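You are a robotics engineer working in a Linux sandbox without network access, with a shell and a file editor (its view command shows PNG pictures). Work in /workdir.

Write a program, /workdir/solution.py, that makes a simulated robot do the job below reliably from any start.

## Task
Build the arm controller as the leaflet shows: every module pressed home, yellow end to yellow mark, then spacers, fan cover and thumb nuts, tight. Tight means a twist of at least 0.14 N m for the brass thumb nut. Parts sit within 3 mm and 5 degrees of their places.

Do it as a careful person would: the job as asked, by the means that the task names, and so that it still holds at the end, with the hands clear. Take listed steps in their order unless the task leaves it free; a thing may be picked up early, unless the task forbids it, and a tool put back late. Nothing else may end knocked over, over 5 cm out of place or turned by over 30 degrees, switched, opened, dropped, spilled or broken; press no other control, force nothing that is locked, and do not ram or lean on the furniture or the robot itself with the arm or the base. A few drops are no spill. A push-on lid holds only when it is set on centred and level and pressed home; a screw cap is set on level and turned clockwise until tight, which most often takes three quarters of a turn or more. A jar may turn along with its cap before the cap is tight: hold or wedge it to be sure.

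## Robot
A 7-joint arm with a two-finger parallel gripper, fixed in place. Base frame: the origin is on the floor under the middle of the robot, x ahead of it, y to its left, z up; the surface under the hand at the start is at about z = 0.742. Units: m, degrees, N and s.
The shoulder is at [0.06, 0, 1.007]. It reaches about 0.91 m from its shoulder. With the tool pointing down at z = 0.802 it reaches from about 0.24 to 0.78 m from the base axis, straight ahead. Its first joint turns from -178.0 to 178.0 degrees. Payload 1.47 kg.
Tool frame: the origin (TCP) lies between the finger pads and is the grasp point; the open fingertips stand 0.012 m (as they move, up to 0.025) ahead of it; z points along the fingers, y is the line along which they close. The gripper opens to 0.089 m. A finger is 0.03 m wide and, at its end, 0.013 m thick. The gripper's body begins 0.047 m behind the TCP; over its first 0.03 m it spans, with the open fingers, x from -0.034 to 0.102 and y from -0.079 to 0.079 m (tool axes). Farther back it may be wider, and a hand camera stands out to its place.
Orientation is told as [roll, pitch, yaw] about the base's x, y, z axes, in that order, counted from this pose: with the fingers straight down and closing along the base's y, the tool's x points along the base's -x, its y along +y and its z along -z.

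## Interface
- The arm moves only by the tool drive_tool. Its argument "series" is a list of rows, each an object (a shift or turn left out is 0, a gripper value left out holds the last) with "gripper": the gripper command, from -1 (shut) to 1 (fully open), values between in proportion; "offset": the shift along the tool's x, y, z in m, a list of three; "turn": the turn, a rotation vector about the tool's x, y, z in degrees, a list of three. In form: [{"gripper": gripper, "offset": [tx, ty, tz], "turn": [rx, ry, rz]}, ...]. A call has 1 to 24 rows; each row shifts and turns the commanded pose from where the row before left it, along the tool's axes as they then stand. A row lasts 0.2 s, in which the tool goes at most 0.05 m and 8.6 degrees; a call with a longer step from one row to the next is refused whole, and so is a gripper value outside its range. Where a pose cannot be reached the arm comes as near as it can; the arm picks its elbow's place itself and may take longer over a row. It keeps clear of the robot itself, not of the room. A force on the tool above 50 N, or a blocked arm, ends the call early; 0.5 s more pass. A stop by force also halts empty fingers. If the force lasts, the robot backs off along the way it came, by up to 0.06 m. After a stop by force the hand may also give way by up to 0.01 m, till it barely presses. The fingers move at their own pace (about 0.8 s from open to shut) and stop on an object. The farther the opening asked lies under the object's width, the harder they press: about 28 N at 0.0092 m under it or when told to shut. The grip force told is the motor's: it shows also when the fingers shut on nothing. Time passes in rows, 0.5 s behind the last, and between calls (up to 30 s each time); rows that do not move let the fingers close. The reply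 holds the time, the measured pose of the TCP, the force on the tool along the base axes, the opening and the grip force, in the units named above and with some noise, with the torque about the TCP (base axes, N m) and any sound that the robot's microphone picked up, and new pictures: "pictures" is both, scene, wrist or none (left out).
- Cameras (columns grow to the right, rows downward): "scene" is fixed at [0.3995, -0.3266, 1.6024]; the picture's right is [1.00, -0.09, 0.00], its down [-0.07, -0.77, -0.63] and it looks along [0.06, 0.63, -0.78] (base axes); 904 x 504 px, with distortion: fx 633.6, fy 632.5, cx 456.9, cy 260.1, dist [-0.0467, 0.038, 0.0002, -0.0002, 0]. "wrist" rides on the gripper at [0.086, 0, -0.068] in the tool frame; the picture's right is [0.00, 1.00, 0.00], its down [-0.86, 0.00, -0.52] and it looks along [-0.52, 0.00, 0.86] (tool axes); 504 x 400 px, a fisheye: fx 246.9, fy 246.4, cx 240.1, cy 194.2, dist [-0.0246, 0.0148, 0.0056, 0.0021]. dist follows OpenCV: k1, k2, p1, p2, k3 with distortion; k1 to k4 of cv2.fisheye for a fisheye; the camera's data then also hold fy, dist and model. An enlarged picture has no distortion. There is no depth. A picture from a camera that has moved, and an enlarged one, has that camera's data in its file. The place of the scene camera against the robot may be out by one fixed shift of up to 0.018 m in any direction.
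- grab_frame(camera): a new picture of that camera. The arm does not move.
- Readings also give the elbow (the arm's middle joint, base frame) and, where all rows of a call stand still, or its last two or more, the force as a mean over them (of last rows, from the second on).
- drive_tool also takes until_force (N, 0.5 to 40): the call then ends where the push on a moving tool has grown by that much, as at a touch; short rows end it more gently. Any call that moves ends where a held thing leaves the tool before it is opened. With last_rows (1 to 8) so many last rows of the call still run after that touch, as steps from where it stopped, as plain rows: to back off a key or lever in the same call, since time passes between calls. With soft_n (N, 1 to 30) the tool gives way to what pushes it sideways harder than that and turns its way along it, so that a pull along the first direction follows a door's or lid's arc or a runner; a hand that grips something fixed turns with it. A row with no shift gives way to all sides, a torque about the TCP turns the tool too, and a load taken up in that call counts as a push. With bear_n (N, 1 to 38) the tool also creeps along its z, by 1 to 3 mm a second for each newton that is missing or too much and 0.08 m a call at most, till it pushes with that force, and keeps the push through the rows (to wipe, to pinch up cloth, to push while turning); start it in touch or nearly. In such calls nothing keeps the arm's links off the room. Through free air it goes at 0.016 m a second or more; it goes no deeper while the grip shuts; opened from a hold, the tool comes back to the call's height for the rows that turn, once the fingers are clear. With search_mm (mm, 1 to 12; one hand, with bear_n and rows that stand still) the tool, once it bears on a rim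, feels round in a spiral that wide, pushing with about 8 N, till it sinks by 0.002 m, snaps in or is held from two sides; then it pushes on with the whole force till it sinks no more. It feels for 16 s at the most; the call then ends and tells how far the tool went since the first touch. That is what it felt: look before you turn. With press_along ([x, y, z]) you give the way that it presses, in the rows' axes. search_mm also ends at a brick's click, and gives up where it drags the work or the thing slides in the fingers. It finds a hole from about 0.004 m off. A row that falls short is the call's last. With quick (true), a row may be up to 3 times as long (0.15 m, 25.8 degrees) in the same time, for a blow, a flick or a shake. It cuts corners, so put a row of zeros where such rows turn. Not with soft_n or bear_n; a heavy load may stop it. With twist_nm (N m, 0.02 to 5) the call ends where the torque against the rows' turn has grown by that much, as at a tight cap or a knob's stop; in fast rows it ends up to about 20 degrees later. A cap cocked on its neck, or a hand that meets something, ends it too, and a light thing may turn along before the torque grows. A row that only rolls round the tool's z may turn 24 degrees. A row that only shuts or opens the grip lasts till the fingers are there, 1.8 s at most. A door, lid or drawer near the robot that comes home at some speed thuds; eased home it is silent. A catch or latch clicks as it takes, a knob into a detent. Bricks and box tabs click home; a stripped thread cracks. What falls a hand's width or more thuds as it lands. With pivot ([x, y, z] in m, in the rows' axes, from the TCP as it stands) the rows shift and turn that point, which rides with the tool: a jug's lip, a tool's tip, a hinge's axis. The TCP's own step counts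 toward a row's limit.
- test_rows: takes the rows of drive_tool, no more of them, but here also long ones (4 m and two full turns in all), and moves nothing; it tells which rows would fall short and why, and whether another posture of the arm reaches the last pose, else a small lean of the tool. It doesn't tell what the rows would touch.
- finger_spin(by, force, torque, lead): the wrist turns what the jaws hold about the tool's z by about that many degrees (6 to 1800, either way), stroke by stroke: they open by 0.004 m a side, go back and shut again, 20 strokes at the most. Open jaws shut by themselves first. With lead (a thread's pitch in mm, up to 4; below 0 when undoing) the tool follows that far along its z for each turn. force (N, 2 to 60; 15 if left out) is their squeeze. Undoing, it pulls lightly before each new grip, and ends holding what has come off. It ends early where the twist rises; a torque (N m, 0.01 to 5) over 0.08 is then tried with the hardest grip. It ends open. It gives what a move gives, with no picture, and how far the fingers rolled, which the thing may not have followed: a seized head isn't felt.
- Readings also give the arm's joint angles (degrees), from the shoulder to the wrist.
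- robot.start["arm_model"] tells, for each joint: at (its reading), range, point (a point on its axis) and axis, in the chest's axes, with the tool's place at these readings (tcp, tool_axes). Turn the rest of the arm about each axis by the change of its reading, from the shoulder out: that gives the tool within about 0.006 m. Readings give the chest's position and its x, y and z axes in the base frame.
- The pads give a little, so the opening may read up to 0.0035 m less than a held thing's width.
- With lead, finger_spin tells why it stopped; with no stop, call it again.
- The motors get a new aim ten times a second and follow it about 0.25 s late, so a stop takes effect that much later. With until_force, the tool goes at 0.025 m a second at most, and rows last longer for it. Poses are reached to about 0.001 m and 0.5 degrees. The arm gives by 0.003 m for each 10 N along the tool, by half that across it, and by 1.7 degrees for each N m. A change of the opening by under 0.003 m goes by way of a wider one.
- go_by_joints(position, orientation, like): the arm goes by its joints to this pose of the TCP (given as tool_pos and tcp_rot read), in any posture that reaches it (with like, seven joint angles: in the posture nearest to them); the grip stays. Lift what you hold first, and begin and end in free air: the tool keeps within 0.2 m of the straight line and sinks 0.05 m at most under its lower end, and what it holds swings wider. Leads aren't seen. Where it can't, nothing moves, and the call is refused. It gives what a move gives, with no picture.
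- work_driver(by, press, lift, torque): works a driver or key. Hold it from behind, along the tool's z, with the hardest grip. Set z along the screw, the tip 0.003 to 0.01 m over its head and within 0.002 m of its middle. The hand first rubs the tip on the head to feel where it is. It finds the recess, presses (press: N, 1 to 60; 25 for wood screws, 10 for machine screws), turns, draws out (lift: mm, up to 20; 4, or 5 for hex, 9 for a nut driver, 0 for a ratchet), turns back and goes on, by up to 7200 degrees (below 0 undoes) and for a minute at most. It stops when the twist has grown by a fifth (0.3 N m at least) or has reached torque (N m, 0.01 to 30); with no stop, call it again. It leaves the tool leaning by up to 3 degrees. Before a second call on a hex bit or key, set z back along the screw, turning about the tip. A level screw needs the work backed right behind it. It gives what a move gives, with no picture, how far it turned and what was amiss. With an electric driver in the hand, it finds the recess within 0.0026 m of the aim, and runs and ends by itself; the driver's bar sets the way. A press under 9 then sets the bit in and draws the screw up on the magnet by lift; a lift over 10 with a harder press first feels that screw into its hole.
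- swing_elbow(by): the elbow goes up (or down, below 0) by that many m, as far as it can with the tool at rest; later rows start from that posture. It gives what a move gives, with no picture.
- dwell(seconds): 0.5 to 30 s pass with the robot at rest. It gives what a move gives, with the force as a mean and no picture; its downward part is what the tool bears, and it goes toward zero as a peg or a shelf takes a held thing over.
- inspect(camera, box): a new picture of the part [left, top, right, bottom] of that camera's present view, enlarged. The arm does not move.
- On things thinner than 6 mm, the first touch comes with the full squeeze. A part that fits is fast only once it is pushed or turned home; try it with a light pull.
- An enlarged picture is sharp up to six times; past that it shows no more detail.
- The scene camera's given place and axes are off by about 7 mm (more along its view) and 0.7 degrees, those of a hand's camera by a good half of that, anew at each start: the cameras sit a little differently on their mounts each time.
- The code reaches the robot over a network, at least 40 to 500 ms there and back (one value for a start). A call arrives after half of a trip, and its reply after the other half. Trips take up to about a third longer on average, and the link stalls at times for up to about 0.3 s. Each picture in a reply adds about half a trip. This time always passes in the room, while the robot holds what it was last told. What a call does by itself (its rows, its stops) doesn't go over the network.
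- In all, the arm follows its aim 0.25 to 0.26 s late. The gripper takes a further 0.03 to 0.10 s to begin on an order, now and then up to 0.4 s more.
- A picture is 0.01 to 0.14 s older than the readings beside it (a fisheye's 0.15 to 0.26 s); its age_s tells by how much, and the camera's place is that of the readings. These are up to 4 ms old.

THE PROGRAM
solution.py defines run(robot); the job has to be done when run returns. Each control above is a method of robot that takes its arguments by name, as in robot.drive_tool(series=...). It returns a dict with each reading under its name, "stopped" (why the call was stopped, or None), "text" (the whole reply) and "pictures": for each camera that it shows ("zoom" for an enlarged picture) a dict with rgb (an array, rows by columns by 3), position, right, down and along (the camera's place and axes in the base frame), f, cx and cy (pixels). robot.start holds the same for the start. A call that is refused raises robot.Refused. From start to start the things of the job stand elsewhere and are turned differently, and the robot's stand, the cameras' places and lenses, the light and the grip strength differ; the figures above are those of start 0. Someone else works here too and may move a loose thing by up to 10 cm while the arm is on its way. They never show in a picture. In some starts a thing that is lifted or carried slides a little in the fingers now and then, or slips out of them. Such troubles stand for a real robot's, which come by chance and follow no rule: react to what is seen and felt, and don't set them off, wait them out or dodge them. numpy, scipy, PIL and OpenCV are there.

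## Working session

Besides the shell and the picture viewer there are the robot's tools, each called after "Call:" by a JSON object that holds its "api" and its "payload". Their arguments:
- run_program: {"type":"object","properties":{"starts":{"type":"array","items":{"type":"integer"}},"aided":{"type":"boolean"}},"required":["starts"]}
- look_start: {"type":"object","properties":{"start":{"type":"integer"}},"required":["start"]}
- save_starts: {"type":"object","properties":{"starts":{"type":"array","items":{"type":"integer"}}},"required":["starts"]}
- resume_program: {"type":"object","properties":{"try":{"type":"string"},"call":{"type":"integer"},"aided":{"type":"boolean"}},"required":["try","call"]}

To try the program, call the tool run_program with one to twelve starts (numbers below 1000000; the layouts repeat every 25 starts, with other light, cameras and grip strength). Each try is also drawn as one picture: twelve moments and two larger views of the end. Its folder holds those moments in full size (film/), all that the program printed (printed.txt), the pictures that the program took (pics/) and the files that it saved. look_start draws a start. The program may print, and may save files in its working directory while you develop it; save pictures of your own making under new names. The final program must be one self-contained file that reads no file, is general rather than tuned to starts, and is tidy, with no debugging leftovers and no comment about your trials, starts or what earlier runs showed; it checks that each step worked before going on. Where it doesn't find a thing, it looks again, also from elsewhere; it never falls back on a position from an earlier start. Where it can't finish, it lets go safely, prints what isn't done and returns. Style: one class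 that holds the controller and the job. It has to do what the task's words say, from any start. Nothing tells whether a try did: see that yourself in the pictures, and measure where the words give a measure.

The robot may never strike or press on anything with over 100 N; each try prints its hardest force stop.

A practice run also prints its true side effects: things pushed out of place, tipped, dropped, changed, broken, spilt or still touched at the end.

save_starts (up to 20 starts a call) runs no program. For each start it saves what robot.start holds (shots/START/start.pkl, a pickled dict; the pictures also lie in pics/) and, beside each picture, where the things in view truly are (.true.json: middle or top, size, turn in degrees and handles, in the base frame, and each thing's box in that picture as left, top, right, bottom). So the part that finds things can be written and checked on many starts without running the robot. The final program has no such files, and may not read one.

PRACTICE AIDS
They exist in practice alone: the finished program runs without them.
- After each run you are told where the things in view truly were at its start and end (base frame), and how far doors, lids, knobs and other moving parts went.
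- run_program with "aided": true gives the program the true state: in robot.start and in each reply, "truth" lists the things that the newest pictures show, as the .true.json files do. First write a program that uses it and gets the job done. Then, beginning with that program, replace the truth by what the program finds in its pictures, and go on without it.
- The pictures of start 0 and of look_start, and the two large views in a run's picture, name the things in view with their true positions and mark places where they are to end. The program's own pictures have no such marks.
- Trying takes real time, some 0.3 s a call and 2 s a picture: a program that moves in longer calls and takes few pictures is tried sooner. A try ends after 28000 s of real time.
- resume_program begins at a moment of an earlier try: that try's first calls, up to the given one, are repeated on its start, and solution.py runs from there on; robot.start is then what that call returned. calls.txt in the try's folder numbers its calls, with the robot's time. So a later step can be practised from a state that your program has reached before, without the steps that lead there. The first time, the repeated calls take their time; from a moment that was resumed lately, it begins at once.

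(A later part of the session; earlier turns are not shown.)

```bash
cd /workdir/dev; cat src/e_find.py src/f_bench.py
```

```text
    # ------------------------------------------------------------ finding parts by their colours

    @staticmethod
    def ground(view, pixels, height):
        """Where the lines of sight through these pixels of an undistorted view reach that height."""
        plane = (np.asarray(pixels) - view.centre) / view.focal
        rays = plane @ view.camera[:3, :2].T + view.camera[:3, 2]
        return view.camera[:3, 3] + rays * (height - view.camera[2, 3]) / np.minimum(rays[..., 2:], -1e-3)

    @staticmethod
    def hues(rgb):
        """Hue, saturation and the logarithm of the brightness of each pixel."""
        hue, saturation, value = cv2.split(cv2.cvtColor(rgb.astype(np.float32) / 255, cv2.COLOR_RGB2HSV))
        return hue, saturation, np.log(value + 0.02)

    def weigh(self, view, bodies):
        """A small copy of the view that tells how much better each colour explains a pixel than the ground does.

        Pixels that show one of the bodies tell nothing.
        """
        centre = self.ground(view, np.array(view.rgb.shape[1::-1]) / 2, self.table)
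        factor = min(1.0, 1.3 * norm(centre - view.camera[:3, 3]) / view.focal[0])
        sheet = Record(**{**vars(view), 'focal': view.focal * factor, 'centre': (view.centre + 0.5) * factor - 0.5})
        sheet.rgb = cv2.resize(view.rgb, None, fx=factor, fy=factor, interpolation=cv2.INTER_AREA)
        hue, saturation, light = self.hues(sheet.rgb)
        chroma = saturation * np.exp(1j * np.radians(hue))

        def likeness(hue, hue_spread, saturation, saturation_spread, level, level_spread):
            turned = chroma * np.exp(-1j * np.radians(hue))
            across = 0.022 + saturation * np.radians(hue_spread)
            distance = (((turned.real - saturation) / saturation_spread) ** 2 + (turned.imag / across) ** 2
                        + ((light - level) / level_spread) ** 2)
            return 1 / np.square(np.square(1 + distance / 5)) / (across * saturation_spread * level_spread)

        mat = ((abs(hue - MAT_HUE) < 7) & (saturation > 0.35)).astype(np.float32) + 1e-4
        share, *sums = cv2.split(cv2.blur(cv2.merge([mat, mat * hue, mat * saturation, mat * light]), (71, 71)))
        mat = [total / share for total in sums]
        colours = {name: likeness(*colour[:4], mat[2] + np.log(colour[4]), colour[5]) for name, colour in COLOURS.items()}
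        plain = 1 + 0.1 * colours.pop('wood')
        for name, share in GLOSS.items():
            colours[name] += share * likeness(COLOURS[name][0], 15, 0.07, 0.09, mat[2] + 0.25, 0.2)
        local = cv2.resize(cv2.medianBlur(sheet.rgb[::2, ::2].copy(), 57), hue.shape[::-1])
        for tint, depth, level in (mat, self.hues(local)):
            plain += 0.35 * likeness(tint, 1, depth, 0.04, level, 0.13) + 0.15 * likeness(tint, 3, depth, 0.07, level - 0.5, 0.45)
        rows, columns = np.mgrid[1:hue.shape[0]:3, 1:hue.shape[1]:3]
        points = self.ground(sheet, np.dstack([columns, rows]), self.table).reshape(-1, 3)
        covered = hidden(points, view.camera[:3, 3], list(bodies) + self.fingers(view)).reshape(rows.shape)
        sheet.open = cv2.resize(ndimage.binary_dilation(covered).astype(np.uint8), hue.shape[::-1]) == 0
        evidence = np.log((1 + np.array(list(colours.values()))) / plain) * sheet.open
        sheet.strange = evidence.max(0).clip(0, 4)
        layers = np.pad([*evidence, -0.5 * sheet.strange], [(0, 0), (SLACK, SLACK), (SLACK, SLACK)]).astype(np.float32)
        sheet.names = [*colours, 'ground']
        sheet.evidence = np.lib.stride_tricks.sliding_window_view(layers, (2 * SLACK + 1,) * 2, axis=(1, 2))
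        return sheet

    def paint(self, sheet, shape, pose, stride=1):
        """The colours and pixels of the shape and of the ground round it."""
        eye = apply(inv(pose), sheet.camera[:3, 3])[2]
        solids = sorted((solid for solid in shape.solids if solid.colour != 'clear'),
                        key=lambda solid: -abs(solid.high + solid.low - 2 * eye))
        pixels = self.project(sheet, apply(pose, np.concatenate([solid.corners for solid in solids], 1)))
        corner = np.floor(pixels.min((0, 1))).astype(int) - 7
        pixels = ((pixels - corner) * 16).astype(np.int32)
        labels, first = np.full(pixels.max((0, 1))[::-1] // 16 + 8, -1, np.int8), 0
        for label, thickness in ((sheet.names.index('ground'), 12), (-1, 5)):
            cv2.polylines(labels, [cv2.convexHull(pixels.reshape(-1, 2))], True, label, thickness, cv2.LINE_8, 4)
        for solid in solids:
            own = pixels[:, first:first + solid.corners.shape[1]]
            first += own.shape[1]
            for name, points in (('side', own), (solid.colour, own[1] if pose[2, 2] > 0.9 else own)):
                if solid.colour != 'pins':
                    cv2.fillConvexPoly(labels, cv2.convexHull(points.reshape(-1, 2)), sheet.names.index(name), cv2.LINE_8, 4)
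        pixels = np.argwhere(labels.T[::stride, ::stride] >= 0) * stride
        return labels.T[tuple(pixels.T)], pixels + corner

    def score(self, sheet, shape, pose, slack):
        """How well the shape's colours fit at the best shift by up to so many pixels, and that shift."""
        stride = 1 if slack < 8 else 2
        labels, pixels = self.paint(sheet, shape, pose, stride)
        columns, rows = pixels.clip(0, np.array(sheet.open.shape[::-1]) - 1).T
        shifts = slice(SLACK - slack, SLACK + slack + 1, stride)
        _, best, _, place = cv2.minMaxLoc(sheet.evidence[..., shifts, shifts][labels, rows, columns].sum(0))
        return best * stride ** 2, np.array(place) * stride - slack

    def match(self, sheet, shape, pose, yaws, slack):
        """The best fit of the shape's colours among these turns of the pose and shifts by so many pixels."""
        poses = [shift(*pose[:3, 3]) @ turn(Z, yaw) @ shift(*-pose[:3, 3]) @ pose for yaw in yaws]
        (score, step), pose = max(((self.score(sheet, shape, pose, slack), pose) for pose in poses), key=lambda x: x[0][0])
        centre = apply(pose, shape.middle)
        way = self.ground(sheet, self.project(sheet, centre) + step, centre[2]) - centre
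        return Record(kind=shape, score=score, pose=shift(*way) @ pose)

    def verify(self, view, sheet, shape, pose):
        """A sighting of the upright shape near the pose, with a merit from 0 to 1 for its edges and colours."""
        pose, _, quality = self.fit([view], shape, pose, (2, 2, 0.002, 0.01, 0.01, 6), (2, 1.2, 0.7, 0.5))
        labels, pixels = self.paint(sheet, shape, pose)
        labels, pixels = (column[labels != sheet.names.index('ground')] for column in (labels, pixels))
        inside = ((pixels >= 0) & (pixels < sheet.open.shape[::-1])).all(1)
        columns, rows = pixels[inside].T
        shown, score = sheet.open[rows, columns].sum(), max(0, self.score(sheet, shape, pose, 1)[0])
        yellow = sheet.names.index('yellow')
        mark = (sheet.evidence[yellow, rows, columns, SLACK, SLACK] > 1) & (labels[inside] == yellow)
        merit = quality * min(1, score / shown) if inside.mean() > 0.95 and shown > 0.7 * len(pixels) else 0
        return Record(kind=shape, pose=pose, pixels=pixels, score=score * quality ** 2, merit=merit, views=[view],
                      marked='yellow' not in shape.colours or mark.sum() > 14)

    def identify(self, view, sheet, pixel, shapes):
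        """Sightings of upright parts that may explain what stands out at the pixel, the best first."""
        def period(shape):
            return 360 // shape.turns if shape.turns else 1

        def refined(guess, side):
            yaws = range(side - 8, side + 9, 4) if guess.kind.turns else [0]
            return self.verify(view, sheet, guess.kind, self.match(sheet, guess.kind, guess.pose, yaws, 5).pose)

        guesses = []
        for shape in shapes:
            spot = self.ground(sheet, pixel, self.table + 0.75 * shape.size[2])
            guesses.append(self.match(sheet, shape, shift(*spot[:2], self.table), range(0, period(shape), 18),
                                      min(SLACK, int(12 + shape.size[1] / 2))))
        guesses.sort(key=attrgetter('score'), reverse=True)
        found = [refined(guess, 0) for guess in guesses[:5] if guess.score >= guesses[0].score - 0.5 * abs(guesses[0].score)]
        best = max(found, key=attrgetter('score'))
        found += [refined(best, side) for side in range(90, period(best.kind), 90) if best.merit > 0.35]
        return sorted(found, key=attrgetter('score'), reverse=True)

    def sightings(self, view, shapes, bodies):
        """What stands out in the view: each as the upright part that it is most like, and the shapes that its colours allow."""
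        sheet, found = self.weigh(view, bodies), []
        xx, xy, yy = (ndimage.gaussian_filter(sheet.strange, 11, order) for order in ((0, 2), (1, 1), (2, 0)))
        roundness = 11 ** 2 * (-(xx + yy) / 2 - np.hypot((xx - yy) / 2, xy)) * sheet.open
        for _ in range(20):
            _, peak, _, pixel = cv2.minMaxLoc(roundness)
            if peak < 0.2:
                break
            cv2.circle(roundness, pixel, 16, 0, -1)
            patches = dict(zip(sheet.names, sheet.evidence[:, pixel[1], pixel[0], SLACK - 18:SLACK + 18, SLACK - 18:SLACK + 18]))
            bounds = [np.max([patches[name] for name in shape.colours], 0).clip(0).sum() for shape in shapes]
            suspects = [shape for shape, bound in zip(shapes, bounds) if bound >= 0.7 * max(bounds)]
            best, *others = self.identify(view, sheet, pixel, suspects)
            lead = 1 - max([other.score for other in others], default=0) / (best.score + 1)
            best.trust, best.spot, best.peak = best.merit + lead / 2 * (best.merit > 0.3), self.ground(sheet, pixel, self.table + 9), peak
            best.suspects = {shape.name: bound / max(bounds) for shape, bound in zip(shapes, bounds)}
            if all(norm(middle(best) - middle(other)) > 14 for other in found):
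                found.append(best)
                if best.merit > 0.3:
                    cv2.fillConvexPoly(roundness, cv2.convexHull(best.pixels), 0)
        return found

    def support(self, view, shape, pose):
        """The length of the picture's edges that the shape accounts for, and that of its own edges which the picture lacks."""
        scale = view.focal[0] / norm(view.camera[:3, 3] - pose[:3, 3])
        _, pixels, _, weights = self.find_edges(view, view.camera, shape, pose, max(1.5, 0.4 * scale))
        cells = np.unique(np.round(pixels / scale / 1.3), axis=0, return_inverse=True)[1].ravel()
        met = np.zeros(len(cells))
        np.maximum.at(met, cells, weights)
        return met.sum(), len(set(cells)) - met.sum()

    def lie_of(self, views, shape, point):
        """How a part of this shape lies at the point, in whichever of its rests fits all the views best."""
        sheets = [self.weigh(view, self.backdrop()) for view in views]

        def colours(pose):
            return sum(self.score(sheet, shape, pose, 3)[0] for sheet in sheets)

        guesses = []
        for rest in rests(shape):
            poses = [self.match(sheets[0], shape, shift(*point[:2], self.table) @ turn(Z, yaw) @ rest, [0], 18).pose
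                     for yaw in range(0, 360, 10 if shape.turns or abs(rest[2, 2]) < 0.9 else 360)]
            scores = np.array([colours(pose) for pose in poses])
            peaks = np.flatnonzero(scores == ndimage.maximum_filter1d(scores, 7, mode='wrap'))
            guesses += [(scores[k], poses[k]) for k in peaks]
        found = []
        for _, pose in sorted(guesses, key=lambda guess: -guess[0])[:24]:
            pose, _, quality = self.fit(views, shape, pose, (2, 2, 0.3, 1.5, 1.5, 6), (2.5, 1.5, 1, 0.6, 0.5))
            met, lacking = np.sum([self.support(view, shape, pose) for view in views], 0)
            found.append(Record(kind=shape, pose=pose, quality=quality, met=met, lacking=lacking, colour=colours(pose), views=views,
                                area=sum((self.paint(sheet, shape, pose)[0] != sheet.names.index('ground')).sum() for sheet in sheets)))
        return found

    # ------------------------------------------------------------ the board, the bench and the loose parts

    def flatten(self, view, frame, reach):
        """The view laid flat on the frame's plane in 2 mm cells: their places, hues and saturations."""
        steps = np.arange(-reach, reach, 2.0)
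        places = np.dstack(np.meshgrid(steps, steps, 0))
        points = apply(frame, places)
        pixels = self.project(view, points).astype(np.float32)
        sight = points - view.camera[:3, 3]
        pixels[sight @ view.camera[:3, 2] < 0.45 * norm(sight, axis=2)] = -9
        hue, saturation, light = self.hues(cv2.remap(view.rgb, pixels, None, cv2.INTER_LINEAR))
        return places[..., :2].astype(np.float32), hue, saturation * (light > -2.3)

    def spot_board(self, view, depth):
        """The rough pose of the board from its green of at least that saturation, or None."""
        places, hue, saturation = self.flatten(view, shift(z=self.table + BOARD_HEIGHT), 900)
        green = largest((hue > 105) & (hue < 180) & (saturation > depth))
        if not green.any():
            return None
        centre, sides, yaw = cv2.minAreaRect(places[green])
        if abs(max(sides) - 195) > 45 or abs(min(sides) - 135) > 40:
            return None
        pose = shift(*centre, self.table + BOARD_HEIGHT) @ turn(Z, yaw + 90 * (sides[0] < sides[1]))
        return pose if pose[:2, 1] @ centre > 0 else pose @ turn(Z, 180)

    def glimpses(self):
        """Rough poses of the board, first from the scene camera, then from the hand high over the bench."""
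        scene = self.view(self.call('grab_frame', camera='scene')['pictures']['scene'])
        yield self.spot_board(scene, 0.43)
        for yaw in heading(self.tool[:3, 3]) * np.linspace(1, -1, 5):
            self.travel(turn(Z, yaw) @ shift(420, 0, self.table + 350) @ hand(0, 25))
            yield self.spot_board(self.look(), 0.2)

    def find_board(self):
        """Finds the board and the bench round it, and calibrates the hand's camera on the board."""
        for rough in self.glimpses():
            if rough is None:
                continue
            centre = rough[:3, 3]
            self.travel(self.facing(centre, 380, heading(centre - self.shoulder), 25, 25))
            overview, far = self.look(), self.look(centre, 330, settle=False)
            rough = self.spot_board(far, 0.1)
            if rough is None:
                continue
            self.board, _, quality = max((self.fit([far], MARKINGS, rough @ turn(Z, side), (20, 20, 5, 1, 1, 5),
                                                   (12, 8, 5, 3, 2, 1)) for side in (0, 180)), key=lambda fit: fit[2])
            self.board = shift(*self.board[:2, 3], self.table + BOARD_HEIGHT) @ turn(Z, heading(self.board[:, 0]))
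            if quality > 0.5:
                self.find_bench(overview)
                if self.calibrate(far):
                    overview.camera = overview.tool @ self.mount
                    self.find_bench(overview)
                    return
        raise RuntimeError('the board was not found')

    def calibrate(self, far):
        """Fits the board's pose and the camera's mount to views from several sides."""
        views, along = [far], heading(self.board[:, 0])
        for u, v, yaw, tilt, distance in ((45, -20, 0, 0, 170), (0, 15, 90, 40, 170), (0, 0, 90, 0, 260), (-45, 20, 180, 0, 170)):
            point = apply(self.board, (u, v, 0))
            views.append(self.go_and_look(point, distance, 0.8 * distance, [along + yaw, along + yaw + 20, along + yaw - 20],
                                          (tilt, tilt + 15), 28 if distance < 200 else 15))
        views = [view for view in views if view is not None]
        for shape, reaches in ((MARKINGS, (12, 8, 5, 3, 2, 1, 0.6)), (BOARD, (0.8, 0.6, 0.4, 0.4))):
            board, correction, quality = self.fit(views, shape, self.board, (10, 10, 10, 0.01, 0.01, 3, 4, 4, 6, 0.7, 0.7, 0.7), reaches)
            self.board = board
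            for view in views:
                view.camera = view.camera @ correction
        if quality < 0.65 or len(views) < 4:
            return False
        self.mount, self.table = inv(far.tool) @ far.camera, self.board[2, 3] - BOARD_HEIGHT
        return True

    def find_bench(self, view):
        """Measures the mat and the leaflet that leans behind the board; plans the places to survey from."""
        bench = self.board @ shift(z=-BOARD_HEIGHT)
        places, hue, saturation = self.flatten(view, bench, 500)
        u, v = np.moveaxis(places, 2, 0)
        blue = (abs(hue - MAT_HUE) < 9) & (saturation > 0.2)
        mat = largest(blue & (saturation > 0.75 * np.median(saturation[blue & (norm(places, axis=2) < 200)])))
        (left, right), front = np.percentile(u[mat & (v < 100)], (0.2, 99.8)), np.percentile(v[mat], 0.2)
        foot = np.median(np.where(mat & (v < 260), v, 0).max(0)[abs(u[0]) < 100]) + 4
        beside = u[mat & (abs(v - foot - 20) < 2)]
        centre = (beside[beside < 0].max(initial=left) + beside[beside > 0].min(initial=right)) / 2
        stand = bench @ shift(centre, foot, 1)
        sheet, _, quality = self.fit([view], LEAFLET, stand @ turn(X, 60), (15, 15, 0.01, 1, 0.01, 3), (20, 12, 8, 5, 3, 2), stand)
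        centre, foot, _ = apply(inv(bench), sheet[:3, 3])
        spare = 2 if quality > 0.5 else 15
        self.mat = np.array([[left, front], [right, foot + 188]])
        self.furniture = [region(sheet, (-210 - spare, -spare, -300), (210 + spare, 300, spare)),
                          region(bench, (-1500, foot + 188, -50), (1500, 900, 1500)),
                          region(bench, (-1500, 70, -50), (left - 22, foot + 8, 12)),
                          region(bench, (-1500, 70, -50), (left - 42, foot - 15, 55)),
                          region(bench @ shift(0, foot + 5) @ turn(X, 60), (-1500, 0, -300), (left - 52, 300, 0))]
        columns = np.linspace(left + 70, right - 70, 4)
        corners = [(left + centre - 250) / 2, foot + 95], [(right + centre + 250) / 2, foot + 95]
        rows = [(column, row) for k, column in enumerate(columns) for row in (foot - 85, front + 90)[::(-1) ** k]]
        self.tiles = [apply(bench, (*tile, 0)) for tile in (corners[0], *rows, corners[1])]

    def backdrop(self):
        """Bodies that take up what is not bench: furniture, the board, and all well beyond the mat."""
        (left, front), (right, _) = self.mat
        beyond = [((-1500, -1500), (left - 50, 1500)), ((right + 25, -1500), (1500, 1500)), ((-1500, -1500), (1500, front - 22))]
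        return (self.furniture + [region(self.board, (*low, -20), (*high, -10)) for low, high in beyond]
                + [region(self.board, *box) for box in BOARD.boxes]
                + [region(thing.pose, *thing.kind.boxes[-1]) for thing in self.fitted])

    def scan(self, view, sought=None):
        """Brings the list of loose parts up to date with what the view shows."""
        shapes = [shape for shape in KINDS if any(shape is needed for needed in self.needed)]
        backdrop = self.backdrop()
        found = self.sightings(view, shapes, backdrop, [sought] if sought else [])
        for part in self.parts[:]:
            twins = [seen for seen in found if norm(middle(seen) - middle(part)) < 16]
            corners = apply(part.pose, np.array(list(product(*np.transpose(part.kind.boxes[-1])))))
            pixels = self.project(view, corners) / view.rgb.shape[1::-1]
            shown = ((pixels > 0.04) & (pixels < 0.96)).all() and not hidden(
                corners, view.camera[:3, 3], self.furniture[:1] + self.fingers(view)).any()
            if twins and twins[0].trust < part.trust - 0.3 * shown:
                found = [seen for seen in found if seen is not twins[0]]
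            elif twins or shown:
                self.forget(part)
        self.parts += found
        for cover in [part for part in self.parts if part.kind is COVER and part.trust > SURE]:
            self.parts = [part for part in self.parts if part.trust > 0.95 or part is cover
                          or (abs(apply(inv(cover.pose), middle(part))[:2]) > (100, 70)).any()]

    def forget(self, part):
        self.parts = [other for other in self.parts if other is not part]

    def look_over(self, point, distance, span, sought=None, side=0):
        """Scans the bench round the point from above."""
        outward = heading(point - self.shoulder)
        view = self.go_and_look(point, distance, span, outward + side + np.array([0, 45, -45, 90, -90, 135, -135]))
        if view is not None:
            self.scan(view, sought)

    def examine(self, part, sought):
        """Looks closely at a sighting, from another side too if need be; gives it if it is surely what is sought."""
        point = middle(part)
        for side in (0, 60):
            self.forget(part)
            self.look_over(point, *((300, 280) if part.kind is COVER else (200, 150)), sought, side)
            part = next((seen for seen in self.parts if norm(middle(seen) - point) < 25), None)
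            if part is None:
                return None
            part.examined = True
            if part.trust > SURE and part.marked:
                return part if part.kind is sought else None
        return None

    def locate(self, shape, point):
        """Finds a loose part of this shape; failing that where it was last seen, it searches outward from the point."""
        tiles = []
        for search in range(2 * len(self.tiles) + 2):
            for _ in range(8):
                known = [part for part in self.parts if part.kind is shape and (part.trust > SURE or not part.examined)]
                doubtful = [part for part in self.parts if 0.55 < part.trust < SURE and not part.examined and search > 0]
                if not known + doubtful:
                    break
                part = min(known + doubtful, key=lambda part: norm(middle(part) - point) + 1000 * (part.trust < SURE))
                seen = self.examine(part, shape)
                if seen is not None:
                    return seen
                if part.kind is shape and part.trust > SURE:
                    point = middle(part)
                    self.look_over(point, 330, 300, shape)
            tiles = tiles or [point] + sorted(self.tiles, key=lambda tile: norm(tile - point))
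            self.look_over(tiles.pop(0), 330, 280, shape, 40 if search <= len(self.tiles) else -40)
        raise LookupError(f'no {shape.name} was found')
```

```bash
cd /workdir/dev; cat src/g_grasp.py src/h_job.py; cat dev.py data.py
```

```text
    # ------------------------------------------------------------ picking up and putting down

    def room(self, tool, gap, obstacles, back):
        """What a pose and the straight way back from it have to spare, from obstacles and from the end of the arm's reach."""
        way = [shift(*(share * back)) @ tool for share in (0, 0.3, 1)]
        return min(4 * self.clearance(tool, gap, obstacles[-1:]) - 4, *(self.spare_reach(pose) / 2 for pose in way),
                   *(self.clearance(pose, gap, obstacles[:-1]) for pose in way))

    def reachable(self, tool, back):
        start, end = self.posture(shift(*back) @ tool), self.posture(tool)
        return start is not None and end is not None and abs(end - start).max() < 45

    def fitting_grips(self, shape):
        """The poses of a part in the hand in which it can be set on the board."""
        along, height, across = shape.hold
        return [inv(shift(along, 0, height + fingertip(shape.width)) @ hand(across + yaw))
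                for yaw in range(0, 360, 15 if not shape.turns else 90 if shape is COVER else 180)]

    def seats(self, shape, seat, grip, obstacles):
        """The hand's poses that put the held part on its seat, each with its clearance and posture."""
        for yaw in range(0, 360, 360 // shape.turns if shape.turns else 20):
            pose = seat @ turn(Z, yaw)
            room = self.room(pose @ inv(grip), shape.width + 6, obstacles, Z * 50)
            joints = self.posture(pose @ inv(grip))
            if room > 1 and self.reachable(pose @ inv(grip), Z * 50) and (shape is not NUT or joints[6] < -100):
                yield Record(pose=pose, room=room, joints=joints)

    def plan_fitting(self, part, seat):
        """The best grasp from which the part can go straight to its seat, or None."""
        shape, obstacles, plans = part.kind, self.obstacles(part), []
        for grip, play in product(self.fitting_grips(shape) if part.pose[2, 2] > 0.99 else [], (10, 6)):
            tool = part.pose @ inv(grip)
            room = self.room(tool, shape.width + play, obstacles, Z * 50)
            if room > 2 and self.reachable(tool, Z * 50):
                wrist = self.posture(tool)[6]
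                ends = [end.joints[6] for end in self.seats(shape, seat, grip, obstacles)] if shape.turns else [wrist]
                plans += [Record(tool=inv(grip), grip=grip, width=shape.width, opening=shape.width + play, back=Z * 50,
                                 rest=np.eye(4), cost=abs(wrist - self.joints[6]) + abs(end - wrist) - 40 * min(room, 10) - 30 * play)
                          for end in ends]
        return min(plans, key=attrgetter('cost'), default=None)

    def try_grasp(self, part, closing, width, stance, obstacles):
        """A grasp across the part in this stance of the hand, by which it is also turned more upright, and its cost."""
        tilt, skew, roll, raised, offset, slant = stance
        shape, pose, yaw, centre = part.kind, part.pose, closing + 90, middle(part)
        corners = apply(pose, shape.corners)
        height = np.ptp(corners[:, 2])
        up = hand(yaw)[:3, :3].T @ pose[:3, 2]
        change = np.clip(np.degrees(np.arctan2(up[0], -up[2])), -90, 90)
        rest = hand(yaw, change) @ inv(hand(yaw)) @ pose
        rest = shift(*-apply(rest, shape.middle)[:2], -apply(rest, shape.corners)[:, 2].min()) @ rest
        level = hand(yaw) @ shift(offset) @ turn(Y, tilt) @ shift(13 * np.clip(tilt / 30, -1, 1), 0, -fingertip(width))
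        lowest = max(3, height / 2 - 8) + raised + abs(np.sin(np.radians(roll))) * (width / 2 + 10)
        level[2, 3] += lowest - height / 2 - apply(level, [(x, 0, fingertip(width)) for x in (-16, 16)])[:, 2].min()
        tool = shift(*centre) @ turn(Z, skew) @ turn(hand(yaw)[:3, 0], roll) @ level
        grip, back = inv(shift(*centre) @ level) @ pose, -50 * (tool @ turn(Y, -slant * tilt))[:3, 2]
        opening = 2 * abs(apply(inv(tool), corners)[:, 1]).max() + 7
        room = min(self.room(tool, opening, obstacles, back),
                   4 * self.clearance(shift(z=self.table) @ rest @ inv(grip), width, obstacles[-1:]) - 4,
                   (0.45 if 'yellow' in shape.colours and pose[2, 2] > 0.9 else 0.7) * height * 4 - lowest * 4 + 8)
        cost = abs(stance) @ [0.4, 0.6, 1.5, 1.5, 0.8, 1] + width / 2 - 6 * min(room, 8) - 30 * min(room, 2)
        return Record(tool=inv(pose) @ tool, grip=grip, width=width, opening=opening, back=back, rest=rest,
                      room=room, cost=cost, stance=stance)

    def plan_moving(self, part):
        """The best grasp, leaning or askew if need be, by which the part can be put down elsewhere, or None."""
        shape, pose, obstacles = part.kind, part.pose, self.obstacles(part)
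        if shape.turns:
            sides = [(heading(way), abs(axis) @ shape.size) for axis in (X, Y, -X, -Y)
                     for way in [pose[:3, :3] @ axis] if abs(way[2]) < 0.4]
        else:
            sides = [(yaw, shape.width) for yaw in (range(0, 360, 30) if pose[2, 2] > 0.9 else heading(pose[:, 2]) + np.array([90, -90]))]
        limits = np.array([[-35, -30, -25, 0, -7, 0], [72, 30, 25, 6, 7, 1]])
        starts = [(self.try_grasp(part, *side, np.array([tilt, 0, 0, 0, 0, 0.0]), obstacles), side)
                  for side in sides for tilt in (-30, -15, 0, 20, 40, 60)]
        plans = []
        for plan, side in sorted(starts, key=lambda start: start[0].cost)[:16]:
            for size in (1, 1, 0.5, 0.5, 0.5, 0.25, 0.25):
                for step in np.r_[np.eye(6), -np.eye(6)] * [12, 12, 10, 3, 5, 0.5] * size:
                    plan = min(plan, self.try_grasp(part, *side, (plan.stance + step).clip(*limits), obstacles), key=attrgetter('cost'))
            if plan.room >= 1.5 and self.reachable(pose @ plan.tool, plan.back):
                plans.append(plan)
            if len(plans) >= 3 and max(plan.room for plan in plans) > 5:
                break
        return min(plans, key=attrgetter('cost'), default=None)

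    def pick(self, part, plan):
        """Checks from just above that the part is still there, takes it and lifts it."""
        shape = part.kind
        self.travel(shift(*plan.back) @ part.pose @ plan.tool)
        self.grip(plan.opening)
        view = self.look(middle(part), 260 if shape is COVER else 110)
        lean = 0.01 if part.pose[2, 2] > 0.999 else 5
        pose, _, quality = self.fit([part.view, view], shape, part.pose, (1, 1, 1, lean, lean, 3), (1.5, 1, 0.6, 0.4))
        again = self.verify(view, self.weigh(view, []), shape, pose)
        if max(again.merit, again.quality - 0.3) < 0.3 or norm(middle(again) - apply(pose, shape.middle)) > 2:
            raise RuntimeError(f'the {shape.name} is not where it was')
        tool = pose @ plan.tool
        self.move(shift(*(plan.back / 2)) @ tool)
        if self.follow([tool], until_force=5, pause=2) and self.tool[2, 3] > tool[2, 3] + 2:
            self.move(shift(*plan.back) @ self.aim)
            raise RuntimeError(f'the fingers met something on their way to the {shape.name}')
        self.grip(0)
        self.forget(part)
        miss = difference(self.tool, tool)
        self.held = Record(kind=shape, grip=shift(miss[0], 0, miss[2]) @ plan.grip, rest=plan.rest, back=plan.back,
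                           width=plan.width, origin=pose)
        self.check_grip()
        self.move(shift(z=8) @ self.aim, shift(*(plan.back * [1, 1, 0] + Z * CARRY_HEIGHT)) @ self.aim, step=20)
        self.check_grip()

    def check_grip(self):
        if not -4.5 < self.gap - self.held.width < 2:
            raise RuntimeError(f'the {self.held.kind.name} does not sit in the fingers as it should')

    def let_go(self, back):
        """Opens the fingers a little and draws them back."""
        self.grip(max(self.gap, self.held.width) + 7)
        self.held = None
        self.move(shift(*(back / 5)) @ self.aim, shift(*back) @ self.aim, step=15)

    def free_spots(self):
        """Places on the mat with room round them and in easy reach, the nearest first."""
        (left, front), (right, back) = self.mat
        spots = apply(self.board, [(u, v, -BOARD_HEIGHT) for u in np.arange(left + 50, right - 50, 12)
                                   for v in np.arange(front + 35, back, 12)])
        obstacles = self.obstacles()[:-1]
        room = (obstacles[..., :3] @ (spots + Z * 2).T + obstacles[..., 3:]).max(1).min(0)
        radius = norm(spots[:, :2], axis=1)
        cost = norm(spots - self.tool[:3, 3], axis=1) / 20 - np.minimum(room, 60) + np.maximum(abs(radius - 490) - 130, 0)
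        return spots[np.argsort(cost)]

    def put_down(self):
        """Sets the held part on a free spot of the mat and gives that spot."""
        held, obstacles = self.held, self.obstacles()
        if held.kind is COVER:
            poses = [held.origin]
        else:
            poses = (shift(*spot) @ turn(Z, side + heading(spot) - heading((held.rest @ inv(held.grip))[:, 0])) @ held.rest
                     for spot in self.free_spots()[:120:3] for side in (0, 45, -45, 90, -90, 135, -135))
        for pose in poses:
            tool = pose @ inv(held.grip)
            back = 50 * (Z - tool[:3, 2]) / norm(Z - tool[:3, 2])
            if held.kind is COVER or self.room(tool, held.width + 7, obstacles, back) > 1 and self.reachable(tool, Z * CARRY_HEIGHT):
                self.travel(shift(z=CARRY_HEIGHT) @ tool)
                self.move(shift(z=15) @ tool, step=20)
                self.follow([shift(z=-6) @ tool], until_force=2.5)
                self.let_go(back)
                self.parts.append(Record(kind=held.kind, pose=pose, trust=1.0, examined=False))
                return pose[:3, 3]
        raise RuntimeError(f'there is no room to put the {held.kind.name} down')

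    # ------------------------------------------------------------ the job

    def fetch(self, shape, seat):
        """Picks up a part of this shape so that it can be set on the seat, moving it first if need be."""
        for _ in range(5):
            part = self.locate(shape, self.last_seen)
            self.last_seen = middle(part)
            plan = self.plan_fitting(part, seat)
            if plan is not None:
                self.pick(part, plan)
                return
            plan = self.plan_moving(part)
            if plan is None:
                self.forget(part)
                raise RuntimeError(f'there is no way to grasp the {shape.name}')
            self.pick(part, plan)
            self.last_seen = self.put_down()
        raise RuntimeError(f'the {shape.name} could not be brought into a pose to fit it from')

    def height_over(self, seat):
        return (self.tool @ self.held.grip)[2, 3] - seat[2, 3]

    def measure_grip(self):
        """Looks how the part sits in the fingers."""
        held = self.held
        view = self.look(apply(self.tool @ held.grip, held.kind.middle), 240 if held.kind is COVER else 70)
        self.check_grip()
        pose, _, quality = self.fit([view], held.kind, self.tool @ held.grip, (1, 0.3, 0.3, 0.3, 2, 0.5), (1.5, 1, 0.6, 0.4),
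                                    shift(*apply(self.tool @ held.grip, held.kind.middle)) @ shift(*-self.tool[:3, 3]) @ self.tool)
        return pose, quality

    def hover(self, seat, height):
        """Brings the held part over its seat, that far above it, and centres it there."""
        held = self.held
        goal = shift(z=height) @ seat @ inv(held.grip)
        self.travel(shift(z=max(height + 15, self.table + CARRY_HEIGHT - seat[2, 3])) @ seat @ inv(held.grip))
        self.check_grip()
        self.move(goal, until_force=4)
        self.measure_grip()
        for _ in range(6):
            miss = (seat[:3, 3] - (self.tool @ held.grip)[:3, 3]) * [1, 1, 0]
            if norm(miss) < 0.3:
                break
            self.move(shift(*miss) @ self.aim, pause=1)

    def sink(self, seat, force):
        """Lowers the held part until it bears that force, feeling for the way in if it stops short."""
        self.follow([shift(z=-self.height_over(seat) - 3 - force / 2) @ self.aim], until_force=force)
        if self.height_over(seat) > 1.5:
            self.feel(force)
        if abs(self.height_over(seat)) > 1.5:
            raise RuntimeError(f'the {self.held.kind.name} does not go home')

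    def feel(self, force):
        self.call('drive_tool', series=[{}] * 3, bear_n=max(10, force), search_mm=3)
        self.aim = self.tool

    def holds(self):
        """Whether the held part withstands a light pull."""
        start = self.aim
        stop = self.follow([shift(z=4) @ start], until_force=2.5)
        self.move(start)
        return bool(stop) and self.gap > self.held.width - 4.5

    def screw_on(self, seat):
        """Starts the nut on its stud, checks that the thread has caught, and runs it down until it is tight."""
        self.follow([shift(z=-self.height_over(seat)) @ self.aim], until_force=2)
        self.call('drive_tool', series=[{'turn': [0, 0, 15]}] * 17, bear_n=3)
        self.aim = self.tool
        if not self.holds():
            raise RuntimeError('the nut did not catch its thread')
        for _ in range(6):
            reply = self.call('finger_spin', by=1440, force=20, torque=NUT_TWIST, lead=1)
            self.aim = self.tool
            if reply['stopped']:
                break
        if 'torque asked' not in (reply['stopped'] or '') or abs(self.height_over(seat)) > 2:
            raise RuntimeError('the nut did not come tight')

    def fit_part(self, shape, seat):
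        """Fetches one part, sets it on its seat and lets go."""
        self.fetch(shape, seat)
        ends = list(self.seats(shape, seat, self.held.grip, self.obstacles()))
        if not ends:
            raise RuntimeError(f'the seat of the {shape.name} is out of reach')
        seat = min(ends, key=lambda end: abs(end.joints[6] - self.joints[6]) - 40 * min(end.room, 14)).pose
        on_studs = any(shape is other for other in (SPACER, COVER, NUT))
        self.hover(seat, self.board[2, 3] + (STUD_TOP if on_studs else SOCKET_TOP) + 3 - seat[2, 3])
        self.clicked = False
        if shape is NUT:
            self.screw_on(seat)
        elif on_studs:
            self.sink(seat, 6)
        else:
            self.sink(seat, 20)
            if not self.clicked:
                self.feel(25)
            if not self.clicked and not self.holds():
                raise RuntimeError(f'the {shape.name} does not hold')
        self.let_go(Z * 50)
        view = self.look(apply(seat, shape.middle), 240 if shape is COVER else 80)
        self.fit([view], shape, seat, (0.3, 0.3, 3, 0.3, 0.3, 1))

    def recover(self):
        """Frees the hand after a step went wrong."""
        if self.held is not None:
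            self.last_seen = np.r_[self.tool[:2, 3], self.table]
            self.follow([shift(z=max(0, self.table + CARRY_HEIGHT + 35 - self.tool[2, 3])) @ self.aim], until_force=15)
            if self.gap > 6:
                self.last_seen = self.put_down()
            self.held = None

    def work(self):
        self.find_board()
        for tile in self.tiles:
            self.look_over(tile, 330, 260)
        for shape, place in PLACES:
            seat = self.board @ shift(*place)
            self.last_seen = self.board[:3, 3]
            for attempt in range(6):
                try:
                    self.fit_part(shape, seat)
                    break
                except RuntimeError as trouble:
                    print(f'Trying again: {trouble}.')
                    self.recover()
            else:
                raise LookupError(f'the {shape.name} could not be fitted')
            self.fitted.append(Record(kind=shape, pose=seat))
            self.needed.pop(0)
        self.travel(self.facing(self.board[:3, 3], 330, heading(self.board[:3, 3] - self.shoulder), 10, 12))
        self.look(self.board[:3, 3], 280)


def run(robot):
    Assembler(robot).work()
"""Development runner: the real program with a trace."""
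import os; os.environ['OMP_NUM_THREADS']=os.environ['OPENBLAS_NUM_THREADS']='1'
import sys; sys.path.insert(0,'/workdir/dev')
import pickle, traceback, time
import main
from main import *
from trace import Trace
cv2.setNumThreads(1)
def f(x,n=1): return np.round(np.asarray(x,float),n).tolist()
class Dev(Assembler):
    def __init__(s,robot):
        s.tr=Trace(robot); s.views=[]; s.depth=0; super().__init__(s.tr)
    def uv(s,p): return f(apply(inv(s.board),p),0)
    def say(s,p): return f'{p.kind.name[:9]}@{s.uv(middle(p))[:2]} y{heading((inv(s.board)@p.pose)[:,0]):.0f}'+(f' up{p.pose[2,2]:.2f}' if p.pose[2,2]<.999 else '')+(f' m{p.merit:.2f}' if hasattr(p,'merit') else '')+(f' t{p.trust:.2f}' if hasattr(p,'trust') else '')
    def look(s,*a,**k):
        v=super().look(*a,**k); v.call=len(s.tr.log)
        s.views.append(dict({k:x for k,x in vars(v).items() if k!='rgb'},caller=[sys._getframe(i).f_code.co_name for i in range(1,7)],held=None if s.held is None else (s.held.kind.name,s.held.grip),done=len(s.fitted),board=s.board,truth=s.tr.log[-1].get('truth')))
        return v
    def fit(s,views,shape,pose,*a,**k):
        r=super().fit(views,shape,pose,*a,**k); c=sys._getframe(1).f_code.co_name
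        if c!='verify': s.tr.note('fit',c,shape.name,'q%.2f'%r[2],f(difference(pose,r[0]),2))
        return r
    def verify(s,view,sheet,shape,pose,*a,**k):
        r=super().verify(view,sheet,shape,pose,*a,**k); c=sys._getframe(1).f_code.co_name
        if c!='refined': s.tr.note('verify',c,s.say(r),f(difference(pose,r.pose),2))
        return r
    def sightings(s,*a,**k):
        r=super().sightings(*a,**k); s.tr.note('seen',[s.say(p) for p in r if p.trust>.55]); return r
    def plan_moving(s,p):
        r=super().plan_moving(p); s.tr.note('moving',s.say(p),r and (f(r.stance,0),round(r.room),round(r.width))); return r
    def fit_part(s,shape,seat):
        s.tr.note('=====',len(s.fitted),shape.name); s.snap(); return super().fit_part(shape,seat)
    def sink(s,seat,force):
        s.tr.note('miss',f((s.tool@s.held.grip)[:3,3]-seat[:3,3],2))
        try: return super().sink(seat,force)
        finally: s.tr.note('sunk',f((s.tool@s.held.grip)[:3,3]-seat[:3,3],2),s.clicked)
    def screw_on(s,seat):
        s.tr.note('miss',f((s.tool@s.held.grip)[:3,3]-seat[:3,3],2))
        try: return super().screw_on(seat)
        finally: s.tr.note('screwed',f((s.tool@s.held.grip)[:3,3]-seat[:3,3],2))
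    def recover(s,*a):
        s.tr.note('!!!!! recover',sys.exc_info()[1]); return super().recover(*a)
    def snap(s):
        name=lambda k:k.name
        s.tr.save(False); pickle.dump(dict(views=s.views,mount=s.mount,board=s.board,furniture=s.furniture,mat=s.mat,tiles=s.tiles),open('views.pkl','wb'))
        with open('states.pkl','ab') as o: pickle.dump((len(s.tr.log),dict(mount=s.mount,board=s.board,table=s.table,furniture=s.furniture,mat=s.mat,tiles=s.tiles,aim=s.aim,
            parts=[(p.kind.name,p.pose,p.trust) for p in s.parts],fitted=[(p.kind.name,p.pose) for p in s.fitted])),o)
def run(robot,cls=Dev):
    a=cls(robot)
    try: a.work()
    except Exception as e: print('ENDED',len(a.fitted),repr(e)); a.tr.note(traceback.format_exc())
    finally: a.snap(); a.tr.save(); print('done',len(a.fitted),'t',a.tr.log[-1].get('t'),'cpu',round(time.process_time()))
import sys; sys.path.insert(0,'/workdir/dev')
import pickle,glob,cv2,numpy as np
from types import SimpleNamespace as Record
np.set_printoptions(precision=2,suppress=True,linewidth=170)
def load(run):
    D=pickle.load(open(f'{run}/views.pkl','rb')); D['views']=[Record(**dict(v,rgb=cv2.imdecode(v['rgb'],1))) for v in D['views']]; D['start']=int(run.split('start')[1]); return D
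def sheet(ims,cols,name='/workdir/tmp/m.png',size=None):
    if size: ims=[cv2.resize(i,None,fx=size/max(i.shape[:2]),fy=size/max(i.shape[:2]),interpolation=cv2.INTER_AREA) for i in ims]
    h=max(i.shape[0] for i in ims); w=max(i.shape[1] for i in ims); out=np.zeros((-(-len(ims)//cols)*h,cols*w,3),np.uint8)
    for k,i in enumerate(ims): out[k//cols*h:k//cols*h+i.shape[0],k%cols*w:k%cols*w+i.shape[1]]=i
    cv2.imwrite(name,out[...,::-1])
from main import *
def asm(D):
    st=pickle.load(open(f'/workdir/shots/{D["start"]%25}/start.pkl','rb')); a=Assembler(Record(start=st)); a.mount=D['mount']; return a
def draw(a,v,shape,pose,im=None,k=1):
    im=cv2.resize(v.rgb,None,fx=k,fy=k) if im is None else im
    P,px,ac,w=a.find_edges(v,v.camera,shape,pose,2.5); uv=a.project(v,apply(pose,P))
    for p,q,ww in zip(uv,px,w): cv2.circle(im,tuple((((p+.5)*k-.5)*8).astype(int)),6,(0,255,0) if ww>.3 and norm(p-q)<1.2 else (255,0,0) if ww>.3 else (255,0,255),-1,cv2.LINE_AA,3)
    return im
RUNS=sorted(glob.glob('/workdir/runs/01[12]_*'))
def calibrated(r):
    D=load(r); a=asm(D); B,M=pickle.load(open('/workdir/tmp/cal.pkl','rb'))[r]; a.mount=a.mount@M; a.board=B; a.table=742.
    for v in D['views']: v.camera=v.camera@M
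    return D,a
def kind_of(name):
    for k,K in (('red d',RED),('purple d',PURPLE),('teal p',POWER),('black r',RADIO),('blue p',PROCESSOR),('relay',RELAY),('terminal',PLUG),('spacer',SPACER),('thumb',NUT),('fan c',COVER)):
        if k in name: return K
def truths(v):
    return [(K,shift(t['centre'][0]*1e3,t['centre'][1]*1e3,742)@turn(Z,t.get('yaw',0)),t) for t in v.truth or [] for K in [kind_of(t['name'])] if K]
def run_views(run):
    run=run if '/' in run else '/workdir/runs/'+run
    D=pickle.load(open(f'{run}/views.pkl','rb')); D['start']=int(run.split('start')[1])
    fs=[f for f in glob.glob(f'{run}/pics/*.png') if 'scene' not in f and '/000_' not in f]
    import os; fs.sort(key=lambda f:(int(os.path.basename(f).split('_')[0]),'zoom' in f,f))
    if len(fs)!=len(D['views']): print('count differs',len(fs),len(D['views']))
    class V(Record):
        def __getattr__(s,k):
            if k=='rgb': s.rgb=cv2.imread(s.file)[...,::-1].copy(); return s.rgb
            raise AttributeError(k)
    D['views']=[V(**v,file=f) for v,f in zip(D['views'],fs)]; D['by']={v.call:v for v in D['views']}
    return D
BYNAME={k.name:k for k in KINDS}
def states(run):
    run=run if '/' in run else '/workdir/runs/'+run; out=[]
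    with open(run+'/states.pkl','rb') as o:
        while True:
            try: out.append(pickle.load(o))
            except EOFError: return out
def restore(run,call):
    """assembler as at the last snapshot before this call"""
    D=run_views(run); a=asm(D); n,s=[x for x in states(run) if x[0]<=call][-1]
    for k in 'mount board table furniture mat tiles aim'.split(): setattr(a,k,s[k])
    a.parts=[Record(kind=BYNAME[k],pose=p,trust=t,examined=False) for k,p,t in s['parts']]; a.fitted=[Record(kind=BYNAME[k],pose=p) for k,p in s['fitted']]
    a.needed=a.needed[len(a.fitted):]
    return D,a
```

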